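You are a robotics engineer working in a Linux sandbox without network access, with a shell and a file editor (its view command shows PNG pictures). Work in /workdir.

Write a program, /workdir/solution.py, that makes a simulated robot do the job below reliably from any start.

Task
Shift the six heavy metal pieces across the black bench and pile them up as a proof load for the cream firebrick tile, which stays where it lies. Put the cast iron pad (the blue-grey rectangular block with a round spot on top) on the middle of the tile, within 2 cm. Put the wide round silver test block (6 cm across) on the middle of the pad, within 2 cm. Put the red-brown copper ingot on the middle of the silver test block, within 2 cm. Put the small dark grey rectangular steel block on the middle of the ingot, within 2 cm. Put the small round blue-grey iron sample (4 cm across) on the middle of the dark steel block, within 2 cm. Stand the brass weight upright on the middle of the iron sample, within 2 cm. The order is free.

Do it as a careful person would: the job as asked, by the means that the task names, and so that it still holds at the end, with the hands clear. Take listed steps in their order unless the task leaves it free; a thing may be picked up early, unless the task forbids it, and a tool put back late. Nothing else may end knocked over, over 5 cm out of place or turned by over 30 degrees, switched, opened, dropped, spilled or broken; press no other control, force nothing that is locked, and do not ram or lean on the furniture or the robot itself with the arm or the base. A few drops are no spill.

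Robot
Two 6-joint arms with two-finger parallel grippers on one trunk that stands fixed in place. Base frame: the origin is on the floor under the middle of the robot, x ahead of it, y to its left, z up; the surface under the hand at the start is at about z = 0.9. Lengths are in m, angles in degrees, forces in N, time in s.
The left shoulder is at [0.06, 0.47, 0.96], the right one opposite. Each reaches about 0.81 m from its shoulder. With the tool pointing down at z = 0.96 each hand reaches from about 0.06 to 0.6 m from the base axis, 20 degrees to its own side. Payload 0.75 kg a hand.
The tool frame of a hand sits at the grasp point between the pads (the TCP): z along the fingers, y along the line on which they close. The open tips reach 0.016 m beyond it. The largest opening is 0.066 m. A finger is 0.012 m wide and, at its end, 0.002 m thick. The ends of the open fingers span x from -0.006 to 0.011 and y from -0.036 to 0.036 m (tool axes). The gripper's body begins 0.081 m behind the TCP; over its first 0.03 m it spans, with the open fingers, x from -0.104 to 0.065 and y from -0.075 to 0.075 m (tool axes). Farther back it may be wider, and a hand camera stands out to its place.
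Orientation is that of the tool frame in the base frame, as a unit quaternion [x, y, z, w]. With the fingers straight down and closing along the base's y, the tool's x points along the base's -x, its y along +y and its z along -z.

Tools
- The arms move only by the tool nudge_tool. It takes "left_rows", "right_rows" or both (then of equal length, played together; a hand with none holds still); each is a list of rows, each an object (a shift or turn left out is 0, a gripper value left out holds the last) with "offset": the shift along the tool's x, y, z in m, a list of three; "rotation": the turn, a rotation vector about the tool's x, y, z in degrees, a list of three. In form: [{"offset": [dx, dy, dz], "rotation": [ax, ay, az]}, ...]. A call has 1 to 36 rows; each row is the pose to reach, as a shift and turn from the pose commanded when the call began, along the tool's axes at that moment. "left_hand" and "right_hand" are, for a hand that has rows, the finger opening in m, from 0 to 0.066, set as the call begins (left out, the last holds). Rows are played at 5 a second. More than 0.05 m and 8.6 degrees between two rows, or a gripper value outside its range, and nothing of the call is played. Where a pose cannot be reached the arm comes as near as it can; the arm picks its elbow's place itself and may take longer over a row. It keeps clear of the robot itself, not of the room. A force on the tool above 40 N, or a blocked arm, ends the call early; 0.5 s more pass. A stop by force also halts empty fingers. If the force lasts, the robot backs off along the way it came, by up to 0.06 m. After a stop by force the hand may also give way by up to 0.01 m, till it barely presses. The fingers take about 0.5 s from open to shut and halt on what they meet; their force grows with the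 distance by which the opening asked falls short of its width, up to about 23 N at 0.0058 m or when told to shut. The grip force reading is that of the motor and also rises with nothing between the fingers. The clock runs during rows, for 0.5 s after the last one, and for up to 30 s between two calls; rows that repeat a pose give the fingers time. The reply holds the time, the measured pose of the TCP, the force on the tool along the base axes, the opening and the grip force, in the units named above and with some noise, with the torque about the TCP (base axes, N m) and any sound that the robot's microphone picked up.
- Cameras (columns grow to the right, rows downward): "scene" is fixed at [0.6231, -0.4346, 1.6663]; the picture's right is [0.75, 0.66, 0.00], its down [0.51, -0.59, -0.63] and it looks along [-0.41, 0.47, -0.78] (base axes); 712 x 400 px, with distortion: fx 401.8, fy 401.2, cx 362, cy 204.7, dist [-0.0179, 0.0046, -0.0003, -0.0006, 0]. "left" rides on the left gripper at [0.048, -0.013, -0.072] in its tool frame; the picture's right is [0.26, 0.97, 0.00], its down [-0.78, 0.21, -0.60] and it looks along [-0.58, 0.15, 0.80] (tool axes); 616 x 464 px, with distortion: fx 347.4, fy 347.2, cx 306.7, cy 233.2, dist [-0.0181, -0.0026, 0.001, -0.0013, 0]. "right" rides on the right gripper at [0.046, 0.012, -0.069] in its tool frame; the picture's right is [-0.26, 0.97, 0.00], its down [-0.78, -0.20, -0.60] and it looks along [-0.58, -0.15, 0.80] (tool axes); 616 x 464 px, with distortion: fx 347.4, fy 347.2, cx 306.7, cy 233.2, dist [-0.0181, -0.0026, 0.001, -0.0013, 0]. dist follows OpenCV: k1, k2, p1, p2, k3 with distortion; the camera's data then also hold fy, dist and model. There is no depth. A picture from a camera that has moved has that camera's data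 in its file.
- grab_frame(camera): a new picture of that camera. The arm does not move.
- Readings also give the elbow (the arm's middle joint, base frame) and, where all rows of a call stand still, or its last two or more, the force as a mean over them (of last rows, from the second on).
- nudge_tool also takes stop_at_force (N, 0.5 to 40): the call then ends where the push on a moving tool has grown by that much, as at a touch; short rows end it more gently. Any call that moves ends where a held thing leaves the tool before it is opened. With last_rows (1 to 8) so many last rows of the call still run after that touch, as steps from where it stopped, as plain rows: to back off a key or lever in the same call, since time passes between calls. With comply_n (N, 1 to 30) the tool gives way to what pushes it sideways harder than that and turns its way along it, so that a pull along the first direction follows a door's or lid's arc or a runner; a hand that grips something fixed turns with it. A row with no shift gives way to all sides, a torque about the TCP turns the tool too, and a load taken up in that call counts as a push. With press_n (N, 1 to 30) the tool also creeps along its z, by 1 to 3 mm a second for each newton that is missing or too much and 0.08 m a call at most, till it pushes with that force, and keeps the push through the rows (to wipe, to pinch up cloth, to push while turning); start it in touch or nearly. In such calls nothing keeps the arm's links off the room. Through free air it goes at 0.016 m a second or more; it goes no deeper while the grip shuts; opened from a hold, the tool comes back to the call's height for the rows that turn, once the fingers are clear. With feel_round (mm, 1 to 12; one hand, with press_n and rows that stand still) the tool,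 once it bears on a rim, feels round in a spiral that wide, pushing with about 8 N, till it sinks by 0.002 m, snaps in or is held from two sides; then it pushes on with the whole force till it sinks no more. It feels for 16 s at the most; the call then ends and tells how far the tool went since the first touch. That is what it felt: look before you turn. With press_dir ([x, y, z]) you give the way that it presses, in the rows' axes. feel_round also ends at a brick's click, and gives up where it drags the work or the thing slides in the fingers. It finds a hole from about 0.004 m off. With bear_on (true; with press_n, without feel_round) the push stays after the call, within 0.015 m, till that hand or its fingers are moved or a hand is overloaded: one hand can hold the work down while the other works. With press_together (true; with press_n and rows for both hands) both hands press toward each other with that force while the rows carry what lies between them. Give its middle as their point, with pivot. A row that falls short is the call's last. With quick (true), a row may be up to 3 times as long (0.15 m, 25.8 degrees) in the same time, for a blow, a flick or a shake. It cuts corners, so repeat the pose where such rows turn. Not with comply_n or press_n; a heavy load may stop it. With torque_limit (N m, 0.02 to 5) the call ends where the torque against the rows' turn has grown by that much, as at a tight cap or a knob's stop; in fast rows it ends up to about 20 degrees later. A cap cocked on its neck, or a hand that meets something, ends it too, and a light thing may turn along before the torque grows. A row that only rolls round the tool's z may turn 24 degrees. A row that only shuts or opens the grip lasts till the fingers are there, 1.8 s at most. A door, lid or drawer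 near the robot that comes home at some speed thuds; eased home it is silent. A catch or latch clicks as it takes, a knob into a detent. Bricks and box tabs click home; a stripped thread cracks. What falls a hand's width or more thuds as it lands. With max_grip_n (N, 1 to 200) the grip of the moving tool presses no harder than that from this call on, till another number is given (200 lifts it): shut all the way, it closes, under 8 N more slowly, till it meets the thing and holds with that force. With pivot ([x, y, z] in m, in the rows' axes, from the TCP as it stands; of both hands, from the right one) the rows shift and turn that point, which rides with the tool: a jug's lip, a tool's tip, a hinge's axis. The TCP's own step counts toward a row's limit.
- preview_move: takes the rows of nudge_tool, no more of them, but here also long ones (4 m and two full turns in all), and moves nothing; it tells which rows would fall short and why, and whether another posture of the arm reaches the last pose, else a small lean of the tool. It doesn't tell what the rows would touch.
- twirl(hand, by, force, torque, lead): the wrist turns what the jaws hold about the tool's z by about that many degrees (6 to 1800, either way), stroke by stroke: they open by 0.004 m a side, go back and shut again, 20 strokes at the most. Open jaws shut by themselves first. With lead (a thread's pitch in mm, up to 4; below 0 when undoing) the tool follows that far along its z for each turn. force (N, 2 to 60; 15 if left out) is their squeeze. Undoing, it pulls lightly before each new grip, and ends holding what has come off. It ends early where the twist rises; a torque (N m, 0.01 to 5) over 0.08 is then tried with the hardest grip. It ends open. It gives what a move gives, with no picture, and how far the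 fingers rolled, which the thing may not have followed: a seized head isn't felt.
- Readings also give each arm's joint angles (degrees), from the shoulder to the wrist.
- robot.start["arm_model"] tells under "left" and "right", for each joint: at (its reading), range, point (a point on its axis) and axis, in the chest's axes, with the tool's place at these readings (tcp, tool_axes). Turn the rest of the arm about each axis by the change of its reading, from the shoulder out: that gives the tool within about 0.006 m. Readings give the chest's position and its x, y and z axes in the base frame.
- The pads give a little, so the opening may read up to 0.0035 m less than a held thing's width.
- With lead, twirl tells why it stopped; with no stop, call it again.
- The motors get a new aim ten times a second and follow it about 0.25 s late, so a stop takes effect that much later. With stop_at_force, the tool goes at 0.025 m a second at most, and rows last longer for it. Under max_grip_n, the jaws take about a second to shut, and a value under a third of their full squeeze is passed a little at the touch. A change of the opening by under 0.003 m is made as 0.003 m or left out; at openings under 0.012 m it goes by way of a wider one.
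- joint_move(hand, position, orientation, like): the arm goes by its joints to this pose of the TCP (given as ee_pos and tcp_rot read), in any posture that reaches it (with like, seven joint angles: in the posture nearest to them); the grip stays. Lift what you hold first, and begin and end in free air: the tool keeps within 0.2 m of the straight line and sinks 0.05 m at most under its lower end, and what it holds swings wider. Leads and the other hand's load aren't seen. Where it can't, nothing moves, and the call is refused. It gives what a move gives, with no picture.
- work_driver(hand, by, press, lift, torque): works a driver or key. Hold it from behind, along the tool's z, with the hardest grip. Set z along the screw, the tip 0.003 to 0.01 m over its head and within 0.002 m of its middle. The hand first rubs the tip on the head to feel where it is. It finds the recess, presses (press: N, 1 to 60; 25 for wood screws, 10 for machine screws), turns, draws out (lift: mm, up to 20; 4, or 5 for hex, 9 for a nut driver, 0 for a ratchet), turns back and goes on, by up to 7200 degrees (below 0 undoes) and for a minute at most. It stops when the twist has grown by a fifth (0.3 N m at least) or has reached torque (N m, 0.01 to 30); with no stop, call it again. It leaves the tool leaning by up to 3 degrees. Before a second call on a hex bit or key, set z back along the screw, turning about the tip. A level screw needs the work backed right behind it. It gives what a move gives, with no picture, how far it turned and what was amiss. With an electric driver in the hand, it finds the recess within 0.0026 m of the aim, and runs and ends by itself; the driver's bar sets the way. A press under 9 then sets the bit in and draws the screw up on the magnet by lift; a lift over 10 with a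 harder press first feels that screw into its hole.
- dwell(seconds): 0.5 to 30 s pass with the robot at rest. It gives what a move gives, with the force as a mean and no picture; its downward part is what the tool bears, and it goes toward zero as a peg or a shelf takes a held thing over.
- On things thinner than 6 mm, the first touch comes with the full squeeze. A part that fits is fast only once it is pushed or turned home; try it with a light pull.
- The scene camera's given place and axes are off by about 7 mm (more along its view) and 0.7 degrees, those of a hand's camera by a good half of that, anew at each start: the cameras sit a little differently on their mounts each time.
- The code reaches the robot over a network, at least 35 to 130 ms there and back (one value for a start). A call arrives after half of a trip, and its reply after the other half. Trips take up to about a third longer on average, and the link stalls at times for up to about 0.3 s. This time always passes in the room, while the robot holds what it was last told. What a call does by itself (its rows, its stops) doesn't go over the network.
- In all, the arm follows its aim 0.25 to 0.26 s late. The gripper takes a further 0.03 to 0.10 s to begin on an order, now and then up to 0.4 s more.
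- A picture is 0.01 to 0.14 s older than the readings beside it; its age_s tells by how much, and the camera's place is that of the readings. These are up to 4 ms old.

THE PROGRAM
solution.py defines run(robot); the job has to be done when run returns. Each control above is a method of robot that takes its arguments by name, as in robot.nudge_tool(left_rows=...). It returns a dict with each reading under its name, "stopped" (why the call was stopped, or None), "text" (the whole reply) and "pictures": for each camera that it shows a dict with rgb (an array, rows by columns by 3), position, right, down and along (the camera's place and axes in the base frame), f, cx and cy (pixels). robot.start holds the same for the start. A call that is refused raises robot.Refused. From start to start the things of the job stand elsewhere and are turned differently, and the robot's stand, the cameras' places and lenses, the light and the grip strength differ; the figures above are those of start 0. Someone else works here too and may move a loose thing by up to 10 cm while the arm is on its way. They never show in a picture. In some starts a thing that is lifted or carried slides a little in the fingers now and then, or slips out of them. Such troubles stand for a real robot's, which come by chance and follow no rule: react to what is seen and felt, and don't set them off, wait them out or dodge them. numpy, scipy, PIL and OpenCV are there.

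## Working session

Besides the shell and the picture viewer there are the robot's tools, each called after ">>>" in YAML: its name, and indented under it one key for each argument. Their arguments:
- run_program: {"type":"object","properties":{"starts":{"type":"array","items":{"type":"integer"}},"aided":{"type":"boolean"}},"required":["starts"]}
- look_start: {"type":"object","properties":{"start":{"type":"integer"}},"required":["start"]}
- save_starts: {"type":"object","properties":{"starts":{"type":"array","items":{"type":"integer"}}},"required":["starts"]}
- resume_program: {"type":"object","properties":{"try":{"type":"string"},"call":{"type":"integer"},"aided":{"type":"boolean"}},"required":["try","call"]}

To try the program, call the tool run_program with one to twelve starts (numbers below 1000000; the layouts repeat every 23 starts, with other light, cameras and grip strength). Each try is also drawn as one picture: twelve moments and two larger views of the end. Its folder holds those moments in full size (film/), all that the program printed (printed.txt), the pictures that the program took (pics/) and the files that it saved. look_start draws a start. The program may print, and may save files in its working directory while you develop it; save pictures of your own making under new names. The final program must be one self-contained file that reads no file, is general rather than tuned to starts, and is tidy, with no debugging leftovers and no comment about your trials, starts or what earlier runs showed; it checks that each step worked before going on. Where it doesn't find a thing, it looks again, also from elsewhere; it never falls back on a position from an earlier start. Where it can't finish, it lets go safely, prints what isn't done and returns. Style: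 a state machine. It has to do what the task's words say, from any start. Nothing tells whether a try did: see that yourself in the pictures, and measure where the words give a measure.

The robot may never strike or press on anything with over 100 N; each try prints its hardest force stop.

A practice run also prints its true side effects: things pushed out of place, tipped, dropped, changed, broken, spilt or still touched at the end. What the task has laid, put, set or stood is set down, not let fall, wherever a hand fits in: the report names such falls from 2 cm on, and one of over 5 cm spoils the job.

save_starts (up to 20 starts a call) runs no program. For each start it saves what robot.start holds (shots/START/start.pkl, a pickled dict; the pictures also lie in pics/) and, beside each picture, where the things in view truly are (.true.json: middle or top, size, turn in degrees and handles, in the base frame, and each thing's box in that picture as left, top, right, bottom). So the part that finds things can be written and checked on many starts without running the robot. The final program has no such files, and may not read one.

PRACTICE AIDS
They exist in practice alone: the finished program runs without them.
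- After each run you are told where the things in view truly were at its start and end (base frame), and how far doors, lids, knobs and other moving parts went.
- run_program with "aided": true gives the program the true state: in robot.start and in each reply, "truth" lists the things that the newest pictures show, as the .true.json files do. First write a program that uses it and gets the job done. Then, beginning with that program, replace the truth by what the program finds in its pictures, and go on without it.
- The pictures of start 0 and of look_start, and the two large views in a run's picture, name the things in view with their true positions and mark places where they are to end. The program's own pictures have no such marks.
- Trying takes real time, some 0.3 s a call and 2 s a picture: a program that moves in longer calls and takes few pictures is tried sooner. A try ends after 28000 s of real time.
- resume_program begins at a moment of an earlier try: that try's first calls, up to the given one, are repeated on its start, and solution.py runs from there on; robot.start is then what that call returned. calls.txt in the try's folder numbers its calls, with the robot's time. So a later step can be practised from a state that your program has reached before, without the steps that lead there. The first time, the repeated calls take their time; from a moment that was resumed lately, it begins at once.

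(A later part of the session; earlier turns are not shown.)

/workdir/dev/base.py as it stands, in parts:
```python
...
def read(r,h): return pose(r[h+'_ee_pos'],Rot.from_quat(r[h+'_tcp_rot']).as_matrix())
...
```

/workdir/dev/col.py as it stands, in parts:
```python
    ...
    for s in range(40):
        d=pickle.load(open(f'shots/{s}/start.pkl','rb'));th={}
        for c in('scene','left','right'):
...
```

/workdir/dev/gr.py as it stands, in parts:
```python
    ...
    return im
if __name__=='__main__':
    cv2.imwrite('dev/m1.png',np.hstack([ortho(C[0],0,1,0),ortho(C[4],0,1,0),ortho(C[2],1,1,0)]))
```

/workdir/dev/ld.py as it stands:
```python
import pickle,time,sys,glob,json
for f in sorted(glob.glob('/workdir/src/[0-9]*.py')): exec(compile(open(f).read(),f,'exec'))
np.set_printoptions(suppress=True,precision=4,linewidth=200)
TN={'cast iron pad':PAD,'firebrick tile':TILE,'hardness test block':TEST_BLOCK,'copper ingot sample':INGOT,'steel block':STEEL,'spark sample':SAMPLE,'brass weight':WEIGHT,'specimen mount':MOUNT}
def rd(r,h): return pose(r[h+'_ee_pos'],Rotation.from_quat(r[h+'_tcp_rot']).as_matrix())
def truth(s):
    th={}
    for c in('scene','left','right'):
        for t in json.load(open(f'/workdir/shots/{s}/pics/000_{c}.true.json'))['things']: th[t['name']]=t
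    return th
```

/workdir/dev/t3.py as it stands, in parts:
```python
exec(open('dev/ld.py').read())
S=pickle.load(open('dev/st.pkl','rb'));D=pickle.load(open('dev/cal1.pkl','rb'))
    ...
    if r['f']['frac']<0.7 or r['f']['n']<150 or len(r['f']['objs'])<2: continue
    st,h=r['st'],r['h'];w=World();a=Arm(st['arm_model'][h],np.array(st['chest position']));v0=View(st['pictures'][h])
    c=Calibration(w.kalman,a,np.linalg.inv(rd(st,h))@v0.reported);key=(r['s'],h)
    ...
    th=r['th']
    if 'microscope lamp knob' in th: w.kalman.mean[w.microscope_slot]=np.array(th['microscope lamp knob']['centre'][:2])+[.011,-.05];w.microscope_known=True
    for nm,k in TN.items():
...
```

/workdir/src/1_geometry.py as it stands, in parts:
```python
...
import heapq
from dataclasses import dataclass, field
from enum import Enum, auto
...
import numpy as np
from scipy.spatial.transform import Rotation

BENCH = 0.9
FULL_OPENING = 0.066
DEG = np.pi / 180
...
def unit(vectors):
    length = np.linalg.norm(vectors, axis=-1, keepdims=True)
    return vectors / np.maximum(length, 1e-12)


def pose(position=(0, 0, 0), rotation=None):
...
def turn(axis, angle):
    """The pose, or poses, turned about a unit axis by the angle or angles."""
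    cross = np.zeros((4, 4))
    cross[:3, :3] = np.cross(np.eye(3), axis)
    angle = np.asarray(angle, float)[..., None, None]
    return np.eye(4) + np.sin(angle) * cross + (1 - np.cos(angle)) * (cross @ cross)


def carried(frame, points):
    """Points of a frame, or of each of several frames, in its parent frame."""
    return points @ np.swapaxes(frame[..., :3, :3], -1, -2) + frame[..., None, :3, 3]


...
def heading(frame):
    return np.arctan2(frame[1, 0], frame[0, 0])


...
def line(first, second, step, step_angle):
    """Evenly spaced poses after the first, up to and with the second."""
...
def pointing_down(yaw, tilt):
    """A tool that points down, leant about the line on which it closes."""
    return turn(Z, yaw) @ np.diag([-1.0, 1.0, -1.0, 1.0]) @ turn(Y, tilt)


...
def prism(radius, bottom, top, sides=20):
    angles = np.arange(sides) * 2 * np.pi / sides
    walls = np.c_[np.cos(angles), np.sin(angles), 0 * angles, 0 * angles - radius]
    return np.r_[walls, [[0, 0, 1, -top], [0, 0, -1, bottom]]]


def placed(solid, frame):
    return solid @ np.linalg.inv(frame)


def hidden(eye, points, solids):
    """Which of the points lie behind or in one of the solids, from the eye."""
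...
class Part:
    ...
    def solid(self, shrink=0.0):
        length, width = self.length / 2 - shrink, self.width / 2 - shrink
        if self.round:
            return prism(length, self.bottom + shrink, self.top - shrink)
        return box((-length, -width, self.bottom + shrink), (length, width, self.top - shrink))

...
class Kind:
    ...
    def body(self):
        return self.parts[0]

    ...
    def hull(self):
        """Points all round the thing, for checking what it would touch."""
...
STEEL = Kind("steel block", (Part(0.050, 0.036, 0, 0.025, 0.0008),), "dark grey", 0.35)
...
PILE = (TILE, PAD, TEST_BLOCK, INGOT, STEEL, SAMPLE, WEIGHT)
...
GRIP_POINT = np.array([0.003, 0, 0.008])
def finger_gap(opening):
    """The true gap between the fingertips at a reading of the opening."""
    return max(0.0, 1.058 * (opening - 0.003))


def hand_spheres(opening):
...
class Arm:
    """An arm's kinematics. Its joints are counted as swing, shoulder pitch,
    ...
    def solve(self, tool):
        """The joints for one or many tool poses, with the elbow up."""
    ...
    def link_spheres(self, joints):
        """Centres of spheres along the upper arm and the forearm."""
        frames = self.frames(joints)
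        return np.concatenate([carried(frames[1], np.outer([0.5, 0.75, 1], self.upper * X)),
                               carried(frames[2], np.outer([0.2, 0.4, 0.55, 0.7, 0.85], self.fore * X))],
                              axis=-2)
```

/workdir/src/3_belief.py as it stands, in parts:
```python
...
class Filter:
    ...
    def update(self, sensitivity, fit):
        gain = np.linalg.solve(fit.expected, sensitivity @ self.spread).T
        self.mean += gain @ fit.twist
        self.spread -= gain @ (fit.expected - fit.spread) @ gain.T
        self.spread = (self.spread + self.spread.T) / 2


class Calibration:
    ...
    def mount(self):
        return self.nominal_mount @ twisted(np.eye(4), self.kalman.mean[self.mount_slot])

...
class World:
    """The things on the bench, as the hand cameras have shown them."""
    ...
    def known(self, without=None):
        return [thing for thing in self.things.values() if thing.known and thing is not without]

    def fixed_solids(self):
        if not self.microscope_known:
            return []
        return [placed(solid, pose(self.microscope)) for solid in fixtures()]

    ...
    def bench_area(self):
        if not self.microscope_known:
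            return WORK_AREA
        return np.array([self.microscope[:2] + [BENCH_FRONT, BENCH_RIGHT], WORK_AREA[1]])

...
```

```bash
cd /workdir; sed -i '/^import heapq/d; s/^from scipy.spatial.transform import Rotation/from scipy.sparse.csgraph import dijkstra\nfrom scipy.spatial.transform import Rotation/; s/import dataclass, field/import dataclass/' src/1_geometry.py
cat > src/4_planning.py <<'E'


# ------------------------------------------------------------------ planning

HOVER = 0.07
ABOVE = 0.03
TIP_CLEARANCE = 0.004
YAWS = np.arange(-180, 180, 15) * DEG
TILTS = np.arange(-40, 41, 10) * DEG


def shortfall(value, wanted, scale):
    return (np.maximum(wanted - value, 0) / scale) ** 2


def opening_for(gap):
    return min(FULL_OPENING, gap / 1.058 + 0.003)


def grip_width(kind, grip):
    """The thing's width along the line on which the fingers close."""
    return kind.body.width if abs(grip[1, 1]) > 0.7 else kind.body.length


def release_opening(width):
    return opening_for(width + 0.016)


def grips(kind):
    """Tool poses, in the thing's frame, that hold it over its middle."""
    if kind.body.round:
        yaws = YAWS
    else:
        yaws = np.arange(0, 360, 90 if kind.body.length < 0.06 else 180) * DEG
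    tools = (pose(kind.grip_height * Z) @ pointing_down(yaws[:, None], TILTS) @ pose(-GRIP_POINT)).reshape(-1, 4, 4)
    spheres = hand_spheres(FULL_OPENING)
    lowest = (carried(tools, spheres[:, :3])[..., 2] - spheres[:, 3]).min(axis=1)
    return pose(np.outer(np.maximum(TIP_CLEARANCE - lowest, 0), Z)) @ tools


def slant(tools):
    return np.arccos(np.clip(-tools[..., 2, 2], -1, 1))


def sweep(tools, shifts):
    """For each tool, poses along a shift of its own or one common to all."""
    return pose(np.linspace(0, 1, 5)[:, None] * np.reshape(shifts, (-1, 1, 3))) @ tools[:, None]


class Space:
    """The room that one arm has: the bench, the fixed things and the loose ones."""
    LINK_RADIUS = 0.038

    def __init__(self, world, arm, without=None):
        self.world, self.arm = world, arm
        fixed = world.fixed_solids() + [placed(prism(0.09, -0.1, 0.03, 8), pose(arm.shoulder))]
        loose = [solid for thing in world.known(without) for solid in thing.solids()]
        solids = [np.array([[0, 0, 1, -BENCH]])] + fixed + loose
        self.planes = np.vstack(solids).astype(np.float32)
        self.ends = np.cumsum([0] + [len(solid) for solid in solids])
        counts = [1, len(fixed), len(loose)]
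        self.needed = np.repeat([0.002, 0.005, 0.001], counts)
        self.wanted = np.repeat([0.002, 0.028, 0.011], counts)
        self.passing = np.repeat([0.018, 0.018, 0.014], counts)

    def gaps(self, centres, radii=0.0):
        """For each set of spheres, the least gap to each solid."""
        flat = centres.reshape(-1, 3).astype(np.float32)
        values = self.planes[:, :3] @ flat.T + self.planes[:, 3:]
        outside = np.array([values[a:b].max(axis=0) for a, b in zip(self.ends, self.ends[1:])])
        outside = outside.reshape(len(self.ends) - 1, *centres.shape[:-1]) - radii
        return np.moveaxis(outside.min(axis=-1), 0, -1)

    def arm_gaps(self, tools, opening):
        spheres = hand_spheres(opening)
        links = self.arm.link_spheres(self.arm.solve(tools))
        return np.minimum(self.gaps(carried(tools, spheres[:, :3]), spheres[:, 3]),
                          self.gaps(links, self.LINK_RADIUS))

    def all_gaps(self, tools, opening, load):
        gaps = self.arm_gaps(tools, opening)
        return gaps if load is None else np.minimum(gaps, self.gaps(carried(tools, load)))

    def stroke_costs(self, strokes, opening, load=None):
        """How awkward short, slow strokes are; infinite for those that can't be
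        made. A load may be near what it is near at the start of its stroke."""
        joints = self.arm.solve(strokes)
        room = self.arm.room(joints).min(axis=1)
        smooth = np.abs(np.diff(joints, axis=1)).max(axis=(1, 2)) < 0.6
        costs = np.full(len(strokes), np.inf)
        able = np.flatnonzero((room > 2 * DEG) & smooth)
        if len(able):
            gaps = self.arm_gaps(strokes[able], opening).min(axis=1)
            free = (gaps > self.needed).all(axis=1)
            if load is not None:
                load_gaps = self.gaps(carried(strokes[able], load))
                free &= (load_gaps > np.minimum(self.needed + 0.002, load_gaps[:, :1] - 0.0003)).all(axis=(1, 2))
            tight = shortfall(gaps, self.wanted, 0.55 * self.wanted).max(axis=1)
            costs[able[free]] = (2 * tight + shortfall(room[able], 16 * DEG, 10 * DEG))[free]
        return costs

    def exposure(self, tools, load):
        """How bad it would be to lose the load at these poses: high up, or off the bench."""
        if load is None:
            return np.zeros(len(tools))
        foot = carried(tools, load[:1])[:, 0]
        off_bench = (foot[:, :2] < self.world.bench_area()[0] + 0.025).any(axis=1)
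        return 12 * np.maximum(foot[:, 2] - BENCH, 0) + 6 * off_bench

    def leg_cost(self, first, second, opening, load, margins, least_room):
        tools = np.r_[[first], line(first, second, 0.012, 5 * DEG)]
        joints = self.arm.solve(tools)
        if self.arm.room(joints).min() < least_room or np.abs(np.diff(joints, axis=0)).max() > 0.35:
            return np.inf
        gaps = self.all_gaps(tools, opening, load)
        if (gaps < margins).any():
            return np.inf
        near = shortfall(gaps, 2 * self.passing, self.passing).max(axis=1)
        return self.length(first, second) * (1 + (near + self.exposure(tools, load)).mean()) + 0.03

    @staticmethod
    def length(first, second):
        cosine = ((first[..., :3, :3] * second[..., :3, :3]).sum(axis=(-1, -2)) - 1) / 2
        return np.hypot(np.linalg.norm(first[..., :3, 3] - second[..., :3, 3], axis=-1),
                        0.08 * np.arccos(np.clip(cosine, -1, 1)))

    def waypoints(self, start, goal, loaded, count):
        """Poses to pass through: beside, behind and over both ends, and some at random."""
        random = np.random.default_rng(count)
        ends = np.array([start, goal])
        towards = (goal - start)[:3, 3] * [1, 1, 0]
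        poses = [pose(way + rise * Z) @ end
                 for end, sign in zip(ends, (1, -1))
                 for way in (0 * X, -0.05 * X, sign * 0.11 * unit(towards))
                 for rise in (0, 0.03, 0.06, 0.12, sign * (goal - start)[2, 3])]
        for _ in range(count):
            end = ends[random.integers(2)]
            place = start[:3, 3] + random.uniform(-0.1, 1.1) * (goal - start)[:3, 3]
            place += random.uniform([-0.14, -0.08, -0.05], [0.04, 0.08, 0.15])
            rotation = turn(Z, random.uniform(-np.pi, np.pi) * random.random()) @ end
            if not loaded and random.random() < 0.5:
                rotation = pointing_down(random.uniform(-np.pi, np.pi), random.uniform(-0.4, 0.4))
            poses.append(pose(place, rotation[:3, :3]))
        return np.array(poses)

    def route(self, start, goal, opening, load=None):
        """The poses to pass from start to goal, in straight legs; None without a way."""
        for count in (50, 250):
            nodes = self.waypoints(start, goal, load is not None, count)
            nodes = nodes[self.arm.room(self.arm.solve(nodes)) > 4 * DEG]
            if len(nodes):
                nodes = nodes[(self.all_gaps(nodes, opening, load) > self.passing).all(axis=1)]
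            path = self.search(np.r_[[start, goal], nodes], opening, load, 4 * count)
            if path is not None:
                return path
        return None

    def search(self, nodes, opening, load, rounds):
        """The cheapest way from the first node to the second. A leg is checked
        only once it lies on the way that seems the cheapest."""
        margins = np.minimum(self.passing, self.all_gaps(nodes, opening, load) - 0.0015)
        joints = self.arm.solve(nodes)
        rooms = np.minimum(self.arm.room(joints) - 0.5 * DEG, 1 * DEG)
        exposure = self.exposure(nodes, load)
        costs = self.length(nodes[:, None], nodes) * (1 + (exposure[:, None] + exposure) / 2) + 0.03
        costs[np.abs(joints[:, None, 5] - joints[:, 5]) > 175 * DEG] = np.inf
        checked = np.zeros(costs.shape, bool)
        best, best_cost = None, np.inf
        for _ in range(rounds):
            totals, before = dijkstra(costs, indices=0, return_predecessors=True)
            if 1.15 * totals[1] >= best_cost:
                break
            path = [1]
            while path[-1] != 0:
                path.append(before[path[-1]])
            for a, b in zip(path, path[1:]):
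                if not checked[a, b]:
                    checked[a, b] = checked[b, a] = True
                    costs[a, b] = costs[b, a] = self.leg_cost(
                        nodes[a], nodes[b], opening, load, margins[[a, b]].min(axis=0), rooms[[a, b]].min())
            cost = costs[path[1:], path[:-1]].sum()
            if cost < best_cost:
                best, best_cost = nodes[path[-2::-1]], cost
        return best


@dataclass
class Goal:
    """Where a piece is to go: on the middle of another thing, or on the bench."""
    support: Thing = None
    spot: np.ndarray = None

    def frame(self, yaw):
        if self.support is None:
            return pose([*self.spot, BENCH]) @ turn(Z, yaw)
        return pose([*self.support.place, self.support.top]) @ turn(Z, yaw)


@dataclass
class Pick:
    """A way to take a thing up. The shifts lead away from the grip."""
    grip: np.ndarray
    opening: float
    hover: np.ndarray
    lift: tuple
    cost: float


@dataclass
class Setting:
    """A way to set a held thing down, and the shift on which the hand leaves it."""
    yaw: float
    retreat: np.ndarray
    cost: float


def picks(space, kind, frame):
    """The ways to take up a thing that lies at this frame, the best first."""
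    local = grips(kind)
    tools = frame @ local
    widths = np.array([grip_width(kind, grip) for grip in local])
    radial = unit((tools[:, :3, 3] - space.arm.shoulder) * [1, 1, 0])
    result = []
    for index in np.flatnonzero(space.arm.room(space.arm.solve(tools)) > 2 * DEG):
        tool, width = tools[index], widths[index]
        lean = slant(tool) / (30 * DEG)
        ways = np.array([-tool[:3, 2], unit(Z - tool[:3, 2]), Z])
        options = []
        for opening in {opening_for(width + 2 * side) for side in (0.009, 0.006, 0.004)}:
            side = (finger_gap(opening) - width) / 2
            costs = space.stroke_costs(sweep(np.array([tool] * 3), HOVER * ways), opening)
            costs += lean ** 2 * np.array([0, 0.6, 2])
            costs += shortfall(side, 0.009, 0.005) * (1 + 2 * (tool[:3, 1] @ radial[index]) ** 2)
            options.append((costs.min(), opening, ways[costs.argmin()]))
        cost, opening, way = min(options, key=lambda option: option[0])
        if cost == np.inf:
            continue
        load = carried(np.linalg.inv(local[index]), kind.hull())
        for extra, lift in ((0, (ABOVE * Z,)), (0.2, (ABOVE / way[2] * way,)), (2, (-0.024 * X, ABOVE * Z)),
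                            (3, (-0.04 * X, ABOVE * Z))):
            starts = pose(np.cumsum([0 * X, *lift[:-1]], axis=0)) @ tool
            extra += space.stroke_costs(sweep(starts, np.array(lift)), opening_for(width), load).max() / 4
            if extra < np.inf:
                result.append(Pick(local[index], opening, HOVER * way, lift, cost + extra + lean ** 2))
                break
    return sorted(result, key=lambda pick: pick.cost)


def best_setting(space, kind, grip, width, goal, coming_from):
    """The best way to set down a thing that is held with this grip; None without one."""
    yaws = YAWS + (heading(goal.support.frame) if goal.support else 0)
    tools = goal.frame(yaws) @ grip
    opening = release_opening(width)
    load = carried(np.linalg.inv(grip), kind.hull())
    costs = space.stroke_costs(sweep(tools, (ABOVE + 0.01) * Z), opening, load)
    if costs.min() == np.inf:
        return None
    retreats = HOVER * np.stack([-tools[:, :3, 2], np.tile(Z, (len(tools), 1))])
    leaving = np.array([space.stroke_costs(sweep(tools, shifts), opening) for shifts in retreats])
    leaving[1] += 0.5
    costs += leaving.min(axis=0) / 2
    if goal.support and not (kind.body.round or goal.support.kind.body.round):
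        costs += 1.2 * np.sin(YAWS) ** 2
    roll = space.arm.solve(tools)[:, 5] - space.arm.solve(coming_from)[5]
    costs += 0.8 * (roll / np.pi) ** 2
    index = costs.argmin()
    if costs[index] == np.inf:
        return None
    return Setting(yaws[index], retreats[leaving[:, index].argmin(), index], costs[index])


def best_transfer(space, kind, frame, ways, goal):
    """Of these ways to take a thing up, the best that also brings it to the goal."""
    best = (np.inf, None, None)
    for pick in ways:
        if pick.cost >= best[0]:
            break
        setting = best_setting(space, kind, pick.grip, grip_width(kind, pick.grip), goal, frame @ pick.grip)
        if setting and pick.cost + setting.cost < best[0]:
            best = (pick.cost + setting.cost, pick, setting)
    return best


def free_spots(space, kind, shoulders):
    """Some clear places on the bench, those that the shoulders reach well first."""
    low, high = space.world.bench_area()
    radius = np.hypot(kind.body.length, kind.body.width) / 2
    spots = np.mgrid[low[0] + radius + 0.015:high[0]:0.01, low[1] + radius + 0.015:high[1]:0.01].reshape(2, -1).T
    points = np.c_[spots, np.full(len(spots), BENCH)][:, None] + np.outer([0.01, 0.04], Z)
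    clear = space.gaps(points)[:, 1:].min(axis=1) - radius
    reach = np.linalg.norm(spots[:, None] - np.array(shoulders)[:, :2], axis=2).max(axis=1)
    costs = shortfall(clear, 0.05, 0.02) + shortfall(-reach, -0.45, 0.08)
    result = []
    for index in np.argsort(costs):
        if clear[index] > 0.012 and all(np.linalg.norm(spots[index] - spot) > 0.03 for spot in result):
            result.append(spots[index])
        if len(result) == 8:
            break
    return result


def viewpoints(space, mount, point, present, used):
    """Tool poses that show the point clear of the fingers, the best first.
    Those near a camera place that has been used come last."""
    sight = mount[:3, :3] @ unit(np.array([0, -0.33, 1]))
    rotations = pointing_down(YAWS[:, None], np.arange(-45, 31, 15) * DEG).reshape(-1, 4, 4)
    tools = np.concatenate([pose(point) @ rotations @ pose(-distance * sight - mount[:3, 3])
                            for distance in (0.2, 0.26, 0.33)])
    tools = tools[space.arm.room(space.arm.solve(tools)) > 6 * DEG]
    if len(tools):
        tools = tools[(space.arm_gaps(tools, FULL_OPENING) > space.passing + 0.012).all(axis=1)]
    eyes = (tools @ mount)[:, :3, 3]
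    around = point + 0.025 * np.array([X, Y, -X, -Y])
    blockers = [solid for solid in space.world.blockers()
                if (solid[:, :3] @ point + solid[:, 3]).max() > 0.012]
    distances = np.linalg.norm(eyes - point, axis=1)
    costs = (((eyes - point)[:, 2] / distances - 0.85) / 0.15) ** 2 + 8 * distances
    costs += 2 * space.length(tools, present) + 3 * sum(hidden(spot, eyes, blockers) for spot in around) / 4
    for eye in used:
        costs += shortfall(np.linalg.norm(eyes - eye, axis=1), 0.16, 0.08)
    return tools[np.argsort(costs)]
E
cat > dev/t8.py <<'E'
exec(open('dev/ld.py').read())
def mk(s):
    st=pickle.load(open(f'shots/{s}/start.pkl','rb'));th={}
    for k in(s,s+23):
        if k<40: th.update(truth(k))
    w=World()
    if 'microscope lamp knob' in th: o=np.array(th['microscope lamp knob']['centre'][:2])+[.011,-.05]
    else: o=np.array(th['focus knob']['centre'][:2])+[-.07,.1]
    w.kalman.mean[w.microscope_slot]=o;w.microscope_known=True
    for nm,k in TN.items():
        if nm in th: w.things[k].put(pose(th[nm]['centre'])@turn(Z,th[nm]['yaw']*DEG),BENCH,0.001)
    return st,w,{h:Arm(st['arm_model'][h],np.array(st['chest position'])) for h in('left','right')}
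def desc(T): return 'y%.0f t%.0f'%(np.arctan2(-T[0,1],T[1,1])/DEG,np.arcsin(-T[2,0])/DEG)
if __name__=='__main__':
  for s in map(int,sys.argv[1:]):
    st,w,arms=mk(s);o='%2d'%s;t0=time.time()
    for sup,k in zip(PILE,PILE[1:]):
        t=w.things[k];goal=Goal(w.things[sup])
        if not t.known: o+=' | %s unknown'%k.name[:3];t.put(goal.frame(0),goal.support.top,.001);continue
        res={}
        for h,a in arms.items():
            sp=Space(w,a,t);ways=picks(sp,k,t.frame);res[h]=(best_transfer(sp,k,t.frame,ways,goal),ways)
        h=min(res,key=lambda h:res[h][0][0]);c,p,se=res[h][0]
        o+=' | %s %s %.1f'%(k.name.split()[-1][:3] if k is not STEEL else 'ste',h[0],c)
        if c>6: o+=' (pick '+' '.join('%.1f'%(res[g][1][0].cost if res[g][1] else 99) for g in arms)+')'
        elif len(p.lift)>1:o+=' slide'
        t.put(goal.frame(se.yaw if se else 0),goal.support.top,.001)
    print(o,'%.0fs'%(time.time()-t0),flush=True)
E
export OMP_NUM_THREADS=1 OPENBLAS_NUM_THREADS=1; (python dev/t8.py 0 1 2 3 4 5 6 7 8 9 10 11 > /tmp/a.txt &  python dev/t8.py 12 13 14 15 16 17 18 19 20 21 22 >/tmp/b.txt; wait); cat /tmp/a.txt /tmp/b.txt
```

```text
 0 | pad r 4.1 | blo r 3.0 | ing r 4.1 | ste l 1.8 | sam l 1.1 | wei r 1.1 2s
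 1 | pad r 4.3 | blo r 2.6 | ing r 4.0 | ste l 2.7 | sam l 3.5 | wei r 0.1 2s
 2 | pad r 4.1 | blo r 4.5 | ing r 4.0 | ste l inf (pick 99.0 99.0) | sam r 3.4 | wei r 0.1 2s
 3 | pad r 4.1 | blo r 3.2 | ing r 4.1 | ste l 4.3 | sam r 1.9 | wei r 0.1 2s
 4 | pad r 4.2 | blo r 2.6 | ing r 4.0 | ste l 2.9 | sam l 2.1 | wei r 0.4 2s
 5 | pad r 4.1 | blo r 8.2 (pick 5.3 6.5) | ing r 4.1 | ste l inf (pick 0.2 99.0) | sam l inf (pick 0.5 99.0) | wei r 1.0 1s
 6 | pad r 4.1 | blo r 3.9 | ing r 4.0 | ste l 4.9 | sam l inf (pick 0.1 99.0) | wei r 1.0 1s
 7 | pad r 4.1 | blo l 5.4 | ing r 4.9 | ste l 1.8 | sam l 1.3 | wei r 0.2 2s
 8 | pad r 4.1 | blo r 2.3 | ing r 4.0 | ste r 4.4 | sam r 7.8 (pick 7.8 7.8) | wei r 0.0 2s
 9 | pad r 4.2 | blo r 2.4 | ing r 4.0 | ste l 2.8 | sam r 1.5 | wei r 0.4 2s
10 | pad r 4.3 | blo r 4.7 | ing r 4.1 | ste r 4.5 | sam l inf (pick 0.1 99.0) | wei r 0.4 2s
11 | pad r 11.4 (pick 99.0 7.2) | blo r 2.6 | ing r 4.0 | ste l inf (pick 99.0 99.0) | sam r 10.7 (pick 0.0 8.9) | wei r 1.3 2s
12 | pad r 4.4 | blo l 10.7 (pick 6.7 99.0) | ing r 4.6 | ste l inf (pick 99.0 99.0) | sam l 1.0 | wei l 8.8 (pick 8.8 9.3) 1s
13 | pad r 4.3 | blo r 4.3 | ing r 4.1 | ste l 5.9 | sam l 1.1 | wei r 0.4 2s
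14 | pad r 10.2 (pick 99.0 6.2) | blo l 5.2 | ing r 4.0 | ste l 4.4 | sam l 2.3 | wei r 1.0 2s
15 | pad r 4.1 | blo r 4.0 | ing r 4.0 | ste l 3.7 | sam l 3.5 | wei r 1.0 2s
16 | pad r 6.5 (pick 99.0 2.1) | blo l 10.1 (pick 8.6 13.1) | ing r 4.1 | ste l 7.7 (pick 4.8 99.0) | sam l 2.5 | wei r 1.0 2s
17 | pad r 4.5 | blo l 9.0 (pick 4.6 7.8) | ing r 4.0 | ste l inf (pick 99.0 99.0) | sam l 4.1 | wei r 0.4 2s
18 | pad r 12.9 (pick 99.0 8.8) | blo r 2.3 | ing r 4.0 | ste r 2.8 | sam r 1.8 | wei r 0.1 2s
19 | pad r 4.1 | blo r 5.2 | ing r 4.0 | ste l 3.7 | sam l 5.5 | wei r 0.1 2s
20 | pad r 4.4 | blo r 4.6 | ing l inf (pick 99.0 99.0) | ste l 3.8 | sam l 2.5 | wei r 3.7 1s
21 | pad r 4.5 | blo r 2.8 | ing r 6.0 | ste l inf (pick 5.0 99.0) | sam l inf (pick 4.6 99.0) | wei r 2.9 1s
22 | pad r 4.3 | blo r 10.5 (pick 7.7 9.9) | ing r 4.2 | ste l inf (pick 99.0 99.0) | sam l inf (pick 0.6 99.0) | wei r 1.3 1s
```

```bash
cd /workdir && ls src dev && cat src/1_geometry.py
```

```text
dev:
base.py
c5.pkl
c6.pkl
c_004_start0.png
c_004_start4.png
c_004_start6.png
cal1.pkl
cal1.py
cal2.py
cal3.py
col.py
cr2.py
crops.py
ed.py
ex1.py
ex2.py
ex3.py
ex4.py
f0.pkl
fing.py
fing2.py
fp.png
geo.py
gr.py
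l5.py
l6.py
lag.py
lag2.py
lag3.py
ld.py
m1.png
m2.png
miss.png
mont.py
st.pkl
t1.py
t2.py
t3.pkl
t3.py
t3b.py
t4.py
t5.py
t6.py
t7.py
t8.py
tab.py
tab.txt
tri.py
tri2.py
vis0.py

src:
1_geometry.py
2_vision.py
3_belief.py
4_planning.py
"""Pile six metal pieces on the firebrick tile with a two-armed robot.

The hand cameras measure the things by fitting their known outlines to the
edges in each picture. One Kalman filter turns these fits into the places of
the things and into the errors of the joint readings. A planner picks the arm,
the grip and a free path, and a state machine (class Job) does one piece after
the other, checking every step with the cameras and the readings.

Lengths are in metres and angles in radians. Poses are 4 x 4 matrices.
"""
import copy
from dataclasses import dataclass
from enum import Enum, auto

import cv2
import numpy as np
from scipy.sparse.csgraph import dijkstra
from scipy.spatial.transform import Rotation

BENCH = 0.9
FULL_OPENING = 0.066
DEG = np.pi / 180
X, Y, Z = np.eye(3)


# ------------------------------------------------------------------ poses

def unit(vectors):
    length = np.linalg.norm(vectors, axis=-1, keepdims=True)
    return vectors / np.maximum(length, 1e-12)


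def pose(position=(0, 0, 0), rotation=None):
    position = np.asarray(position, float)
    result = np.tile(np.eye(4), position.shape[:-1] + (1, 1))
    result[..., :3, 3] = position
    if rotation is not None:
        result[..., :3, :3] = rotation
    return result


def turn(axis, angle):
    """The pose, or poses, turned about a unit axis by the angle or angles."""
    cross = np.zeros((4, 4))
    cross[:3, :3] = np.cross(np.eye(3), axis)
    angle = np.asarray(angle, float)[..., None, None]
    return np.eye(4) + np.sin(angle) * cross + (1 - np.cos(angle)) * (cross @ cross)


def carried(frame, points):
    """Points of a frame, or of each of several frames, in its parent frame."""
    return points @ np.swapaxes(frame[..., :3, :3], -1, -2) + frame[..., None, :3, 3]


def shifted(frame, shift):
    return pose(shift) @ frame


def on_level(frame, level):
    return shifted(frame, (level - frame[2, 3]) * Z)


def heading(frame):
    return np.arctan2(frame[1, 0], frame[0, 0])


def twisted(frame, twist):
    """The frame shifted by twist[:3] and turned in its place by twist[3:]."""
    rotation = Rotation.from_rotvec(twist[3:]).as_matrix()
    return pose(frame[:3, 3] + twist[:3], rotation @ frame[:3, :3])


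def twist_between(first, second):
    rotation = Rotation.from_matrix(second[:3, :3] @ first[:3, :3].T)
    return np.r_[second[:3, 3] - first[:3, 3], rotation.as_rotvec()]


def gap_between(first, second):
    """The distance and the angle between two poses."""
    return np.linalg.norm(twist_between(first, second).reshape(2, 3), axis=1)


def line(first, second, step, step_angle):
    """Evenly spaced poses after the first, up to and with the second."""
    twist = twist_between(first, second)
    distance, angle = np.linalg.norm(twist.reshape(2, 3), axis=1)
    count = int(np.ceil(max(distance / step, angle / step_angle, 1)))
    twists = np.outer(np.arange(1, count + 1) / count, twist)
    rotations = Rotation.from_rotvec(twists[:, 3:]).as_matrix() @ first[:3, :3]
    return pose(first[:3, 3] + twists[:, :3], rotations)


def pointing_down(yaw, tilt):
    """A tool that points down, leant about the line on which it closes."""
    return turn(Z, yaw) @ np.diag([-1.0, 1.0, -1.0, 1.0]) @ turn(Y, tilt)


def lever(offset):
    """The matrix that refers a twist to a point which lies offset further."""
    result = np.eye(6)
    result[:3, 3:] = np.cross(offset, np.eye(3))
    return result


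# ------------------------------------------------------------------ solids
# A convex solid is an array of planes (outward normal, offset), so that the
# largest of their values at a point tells how far outside the point lies.

def box(low, high):
    return np.r_[np.c_[np.eye(3), -np.array(high)], np.c_[-np.eye(3), low]]


def prism(radius, bottom, top, sides=20):
    angles = np.arange(sides) * 2 * np.pi / sides
    walls = np.c_[np.cos(angles), np.sin(angles), 0 * angles, 0 * angles - radius]
    return np.r_[walls, [[0, 0, 1, -top], [0, 0, -1, bottom]]]


def placed(solid, frame):
    return solid @ np.linalg.inv(frame)


def hidden(eye, points, solids):
    """Which of the points lie behind or in one of the solids, from the eye."""
    result = np.zeros(len(points), bool)
    for solid in solids:
        at_eye = solid[:, :3] @ eye + solid[:, 3]
        slope = (points - eye) @ solid[:, :3].T
        crossing = -at_eye / np.where(np.abs(slope) < 1e-9, 1e-9, slope)
        enters = np.where(slope <= -1e-9, crossing, 0).max(axis=1)
        leaves = np.where(slope > -1e-9, crossing, 1).min(axis=1)
        result |= np.maximum(enters, 0) < np.minimum(leaves, 1)
    return result


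@dataclass(frozen=True)
class Part:
    """A block or an upright cylinder, centred on z. Its edges are rounded by
    the bevel; the rim of its foot lies the taper inside that of its top."""
    length: float
    width: float
    bottom: float
    top: float
    bevel: float
    round: bool = False
    taper: float = 0.0

    def solid(self, shrink=0.0):
        length, width = self.length / 2 - shrink, self.width / 2 - shrink
        if self.round:
            return prism(length, self.bottom + shrink, self.top - shrink)
        return box((-length, -width, self.bottom + shrink), (length, width, self.top - shrink))

    def rim(self, step):
        """Points round the part's plan, and the outward normals there."""
        if self.round:
            count = max(12, int(np.pi * self.length / step))
            angles = np.arange(count) * 2 * np.pi / count
            normals = np.c_[np.cos(angles), np.sin(angles), 0 * angles]
            return normals * self.length / 2, normals
        points, normals = [], []
        for normal in (X, Y, -X, -Y):
            depth, span = (self.length, self.width) if normal[0] else (self.width, self.length)
            count = max(2, int(span / step))
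            along = ((np.arange(count) + 1) / (count + 1) - 0.5) * (span - 2 * self.bevel)
            points.append(normal * depth / 2 + np.outer(along, np.cross(Z, normal)))
            normals.append(np.tile(normal, (count, 1)))
        return np.vstack(points), np.vstack(normals)

    def uprights(self, eye):
        """The upright edges: a point of each, and the normals beside it."""
        if not self.round:
            return [((a * self.length / 2, b * self.width / 2, 0), a * X, b * Y)
                    for a in (-1, 1) for b in (-1, 1)]
        distance = np.hypot(*eye[:2])
        if distance < 0.65 * self.length:
            return []
        spread = np.arccos(self.length / 2 / distance)
        result = []
        for angle in np.arctan2(eye[1], eye[0]) + np.array([-spread, spread]):
            out = turn(Z, angle)[:3, 0]
            side = np.cross(Z, out)
            corner = out * (self.length / 2 + 0.414 * self.bevel)
            result.append((corner, unit(out + side), unit(out - side)))
        return result

    def edges(self, eye, step):
        """Points on the edges that the eye sees, the edges' directions there,
        and which of the points lie on the contour."""
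        rim, normals = self.rim(step)
        up = np.tile(Z, (len(rim), 1))
        groups = [(rim + self.top * Z, normals, up), (rim + self.bottom * Z, normals, -up)]
        count = max(2, int((self.top - self.bottom) / step))
        heights = np.linspace(self.bottom, self.top, count + 2)[1:-1]
        for corner, one, other in self.uprights(eye):
            groups.append((corner + np.outer(heights, Z),
                           np.tile(one, (count, 1)), np.tile(other, (count, 1))))
        sharp, one, other = (np.vstack(column) for column in zip(*groups))
        sharp[:, :2] *= 1 - 2 * self.taper / self.length * (self.top - sharp[:, 2:]) / (self.top - self.bottom)
        tangents = np.cross(one, other)
        core = sharp - self.bevel * (one + other)
        sight = eye - core
        one_seen, other_seen = (one * sight).sum(1) > 0, (other * sight).sum(1) > 0
        outward = unit(np.cross(tangents, sight))
        outward *= np.sign((outward * (one + other)).sum(1))[:, None]
        contour = one_seen != other_seen
        points = core + self.bevel * np.where(contour[:, None], outward, unit(one + other))
        seen = one_seen | other_seen
        return points[seen], tangents[seen], contour[seen]


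def cylinder(diameter, bottom, top, bevel, taper=0.0):
    return Part(diameter, diameter, bottom, top, bevel, True, taper)


@dataclass(frozen=True)
class Kind:
    """What a loose thing looks like. Its frame is in the middle of its foot."""
    name: str
    parts: tuple
    colour: str
    mass: float = 0.0
    grip_height: float = 0.012

    @property
    def body(self):
        return self.parts[0]

    @property
    def height(self):
        return self.parts[-1].top

    def hull(self):
        """Points all round the thing, for checking what it would touch."""
        points = [[[0, 0, 0], [0, 0, self.height]]]
        for part in self.parts:
            rim = part.rim(0.012)[0]
            if not part.round:
                rim = np.r_[rim, [corner for corner, _, _ in part.uprights(None)]]
            points += [rim + part.bottom * Z, rim + part.top * Z]
        return np.vstack(points)


TILE = Kind("firebrick tile", (Part(0.114, 0.076, 0, 0.032, 0.0029),), "cream")
PAD = Kind("cast iron pad", (Part(0.070, 0.050, 0, 0.020, 0.0025),), "blue-grey", 0.50)
TEST_BLOCK = Kind("silver test block", (cylinder(0.060, 0, 0.015, 0.0017),), "silver", 0.33)
INGOT = Kind("copper ingot", (Part(0.080, 0.036, 0, 0.022, 0.0046),), "red-brown", 0.55)
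STEEL = Kind("steel block", (Part(0.050, 0.036, 0, 0.025, 0.0008),), "dark grey", 0.35)
SAMPLE = Kind("iron sample", (cylinder(0.0423, 0, 0.018, 0.0005, 0.0021),), "blue-grey", 0.18)
WEIGHT = Kind("brass weight", (cylinder(0.0405, 0, 0.0403, 0.0008), cylinder(0.0247, 0.050, 0.059, 0.0021)),
              "brass", 0.50, 0.028)
MOUNT = Kind("specimen mount", (cylinder(0.038, 0, 0.020, 0.0018),), "red")
PILE = (TILE, PAD, TEST_BLOCK, INGOT, STEEL, SAMPLE, WEIGHT)

# The fixed things are given from the middle of the microscope's front foot line.
BLUE_BUTTON = np.array([-0.007, -0.012, 0.046])
RED_SWITCH = np.array([-0.007, -0.060, 0.041])
BENCH_FRONT, BENCH_RIGHT = -0.118, -0.400


def fixtures():
    """The microscope with its controls, the dryer and the monitor."""
    head = np.r_[box((0, -0.09, 0), (0.132, 0.09, 0.182)),
                 [[-0.924, 0, 0.382, -0.0363], [0.952, 0, 0.306, -0.1547]]]
    eyepieces = [placed(prism(0.017, 0, 0.108, 8), pose((0.058, y, 0.175)) @ turn(Y, -38 * DEG))
                 for y in (-0.0325, 0.0325)]
    lamp_knob = placed(prism(0.0145, 0, 0.025, 8), pose((0, 0.05, 0.04)) @ turn(Y, -90 * DEG))
    return [head, *eyepieces, lamp_knob,
            box((0.13, -0.09, 0), (0.42, 0.09, 0.09)),
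            box((0.30, -0.09, 0.09), (0.42, 0.09, 0.19)),
            box((0.13, -0.115, 0.185), (0.36, 0.115, 0.205)),
            box((0.03, 0.09, 0.085), (0.10, 0.165, 0.16)),
            box((-0.012, -0.022, 0.036), (0, -0.002, 0.056)),
            box((-0.013, -0.07, 0.026), (0, -0.05, 0.056)),
            box((0.05, -0.118, 0.028), (0.09, -0.09, 0.068)),
            box((0.05, 0.235, 0), (0.30, 0.70, 0.12)),
            box((0.36, -0.28, 0), (0.48, -0.04, 0.22))]


# ------------------------------------------------------------------ the robot

# Sections through a finger, in the tool frame: z, least and most x, and how
# far its inner and outer faces lie outside the opening.
FINGER = np.array([[0.0148, -0.002, 0.011, 0.000, 0.0024], [0.008, -0.004, 0.012, 0.000, 0.005],
                   [0.000, -0.007, 0.013, 0.001, 0.008], [-0.010, -0.011, 0.016, 0.002, 0.013],
                   [-0.022, -0.016, 0.020, 0.003, 0.019], [-0.036, -0.022, 0.026, 0.005, 0.025],
                   [-0.050, -0.026, 0.030, 0.006, 0.029], [-0.066, -0.020, 0.020, 0.006, 0.029]])
# Spheres (x, y, z, radius) round the rail, both cameras and the wrist.
HAND_BODY = np.array(
    [[x, y, -0.092, 0.018] for x in (-0.007, 0.007) for y in (-0.06, -0.03, 0, 0.03, 0.06)]
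    + [sphere for y in (-0.011, 0.011) for sphere in (
        [-0.100, y, -0.113, 0.020], [-0.080, y, -0.123, 0.021], [0.051, y, -0.082, 0.016])]
    + [[-0.032, 0, -0.105, 0.022], [-0.050, 0, -0.125, 0.018], [0, 0, -0.12, 0.028],
       [0, 0, -0.15, 0.037], [0, 0, -0.175, 0.037], [0, 0, -0.2, 0.037]])
GRIP_POINT = np.array([0.003, 0, 0.008])


def finger_gap(opening):
    """The true gap between the fingertips at a reading of the opening."""
    return max(0.0, 1.058 * (opening - 0.003))


def hand_spheres(opening):
    spheres = []
    for z, least, most, inner, outer in FINGER:
        radius = (outer - inner) / 2
        y = finger_gap(opening) / 2 + inner + radius
        for x in np.linspace(least + radius, most - radius, 3):
            spheres += [[x, y, z, radius], [x, -y, z, radius]]
    return np.r_[spheres, HAND_BODY]


class Arm:
    """An arm's kinematics. Its joints are counted as swing, shoulder pitch,
    elbow bend, forearm roll, wrist pitch and tool roll; all are zero with the
    arm stretched out along x."""
    AXES = (Z, -Y, Y, X, Y, X)
    LOWEST = np.array([-170, 13, 21, -110, 12, -168]) * DEG
    HIGHEST = np.array([170, 150, 150, 110, 120, 168]) * DEG
    FLANGE = turn(Y, 90 * DEG)

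    def __init__(self, model, chest):
        points = np.array(model["point"]) + chest
        self.shoulder = points[1]
        corners = [points[1], points[3], points[5], np.array(model["tcp"]) + chest]
        self.upper, self.fore, self.hand = np.linalg.norm(np.diff(corners, axis=0), axis=1)

    def frames(self, joints):
        """The frames of the six joints, and last that of the tool."""
        frame, result = pose(self.shoulder), []
        for index, reach in enumerate((0, 0, self.upper, 0, self.fore, 0)):
            frame = frame @ pose(reach * X) @ turn(self.AXES[index], joints[..., index])
            result.append(frame)
        return result + [frame @ pose(self.hand * X) @ self.FLANGE]

    def tool(self, joints):
        return self.frames(joints)[-1]

    def solve(self, tool):
        """The joints for one or many tool poses, with the elbow up."""
        wrist = tool[..., :3, 3] - self.hand * tool[..., :3, 2] - self.shoulder
        swing = np.arctan2(wrist[..., 1], wrist[..., 0])
        cosine = ((wrist ** 2).sum(-1) - self.upper ** 2 - self.fore ** 2) / (2 * self.upper * self.fore)
        bend = np.arccos(np.clip(cosine, -1, 1))
        pitch = (np.arctan2(wrist[..., 2], np.hypot(wrist[..., 0], wrist[..., 1]))
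                 + np.arctan2(self.fore * np.sin(bend), self.upper + self.fore * np.cos(bend)))
        rest = turn(Y, pitch - bend) @ turn(Z, -swing) @ tool @ self.FLANGE.T
        return np.stack([swing, pitch, bend,
                         np.arctan2(rest[..., 1, 0], -rest[..., 2, 0]),
                         np.arccos(np.clip(rest[..., 0, 0], -1, 1)),
                         np.arctan2(rest[..., 0, 1], rest[..., 0, 2])], axis=-1)

    def room(self, joints):
        """How far the joints are from the nearest limit; below zero beyond it."""
        return np.minimum(joints - self.LOWEST, self.HIGHEST - joints).min(axis=-1)

    def jacobian(self, joints, point):
        """The twist at a point that rides on the tool, for each joint's turn."""
        frames = np.array(self.frames(joints)[:6])
        axes = np.einsum("jab,jb->ja", frames[:, :3, :3], self.AXES)
        return np.c_[np.cross(axes, point - frames[:, :3, 3]), axes].T

    def torques(self, joints, load):
        """The weight's torque on each joint: that of the arm, that of the load."""
        frames = np.array(self.frames(joints))
        axes = np.einsum("jab,jb->ja", frames[:6, :3, :3], self.AXES)
        pivots, tool = frames[:6, :3, 3], frames[6]
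        centres = np.array([0.33 * pivots[1] + 0.67 * pivots[2], 0.35 * pivots[2] + 0.65 * pivots[4],
                            (tool @ [-0.02, 0, -0.105, 1])[:3], tool[:3, 3]])
        weights = -9.81 * np.array([0.8, 0.73, 0.7, load])
        borne = np.arange(6) <= np.array([1, 2, 5, 5])[:, None]
        moments = np.cross(centres[:, None] - pivots, Z) * weights[:, None, None]
        each = (moments * axes).sum(-1) * borne
        return each[:3].sum(0), each[3]

    def link_spheres(self, joints):
        """Centres of spheres along the upper arm and the forearm."""
        frames = self.frames(joints)
        return np.concatenate([carried(frames[1], np.outer([0.5, 0.75, 1], self.upper * X)),
                               carried(frames[2], np.outer([0.2, 0.4, 0.55, 0.7, 0.85], self.fore * X))],
                              axis=-2)
```

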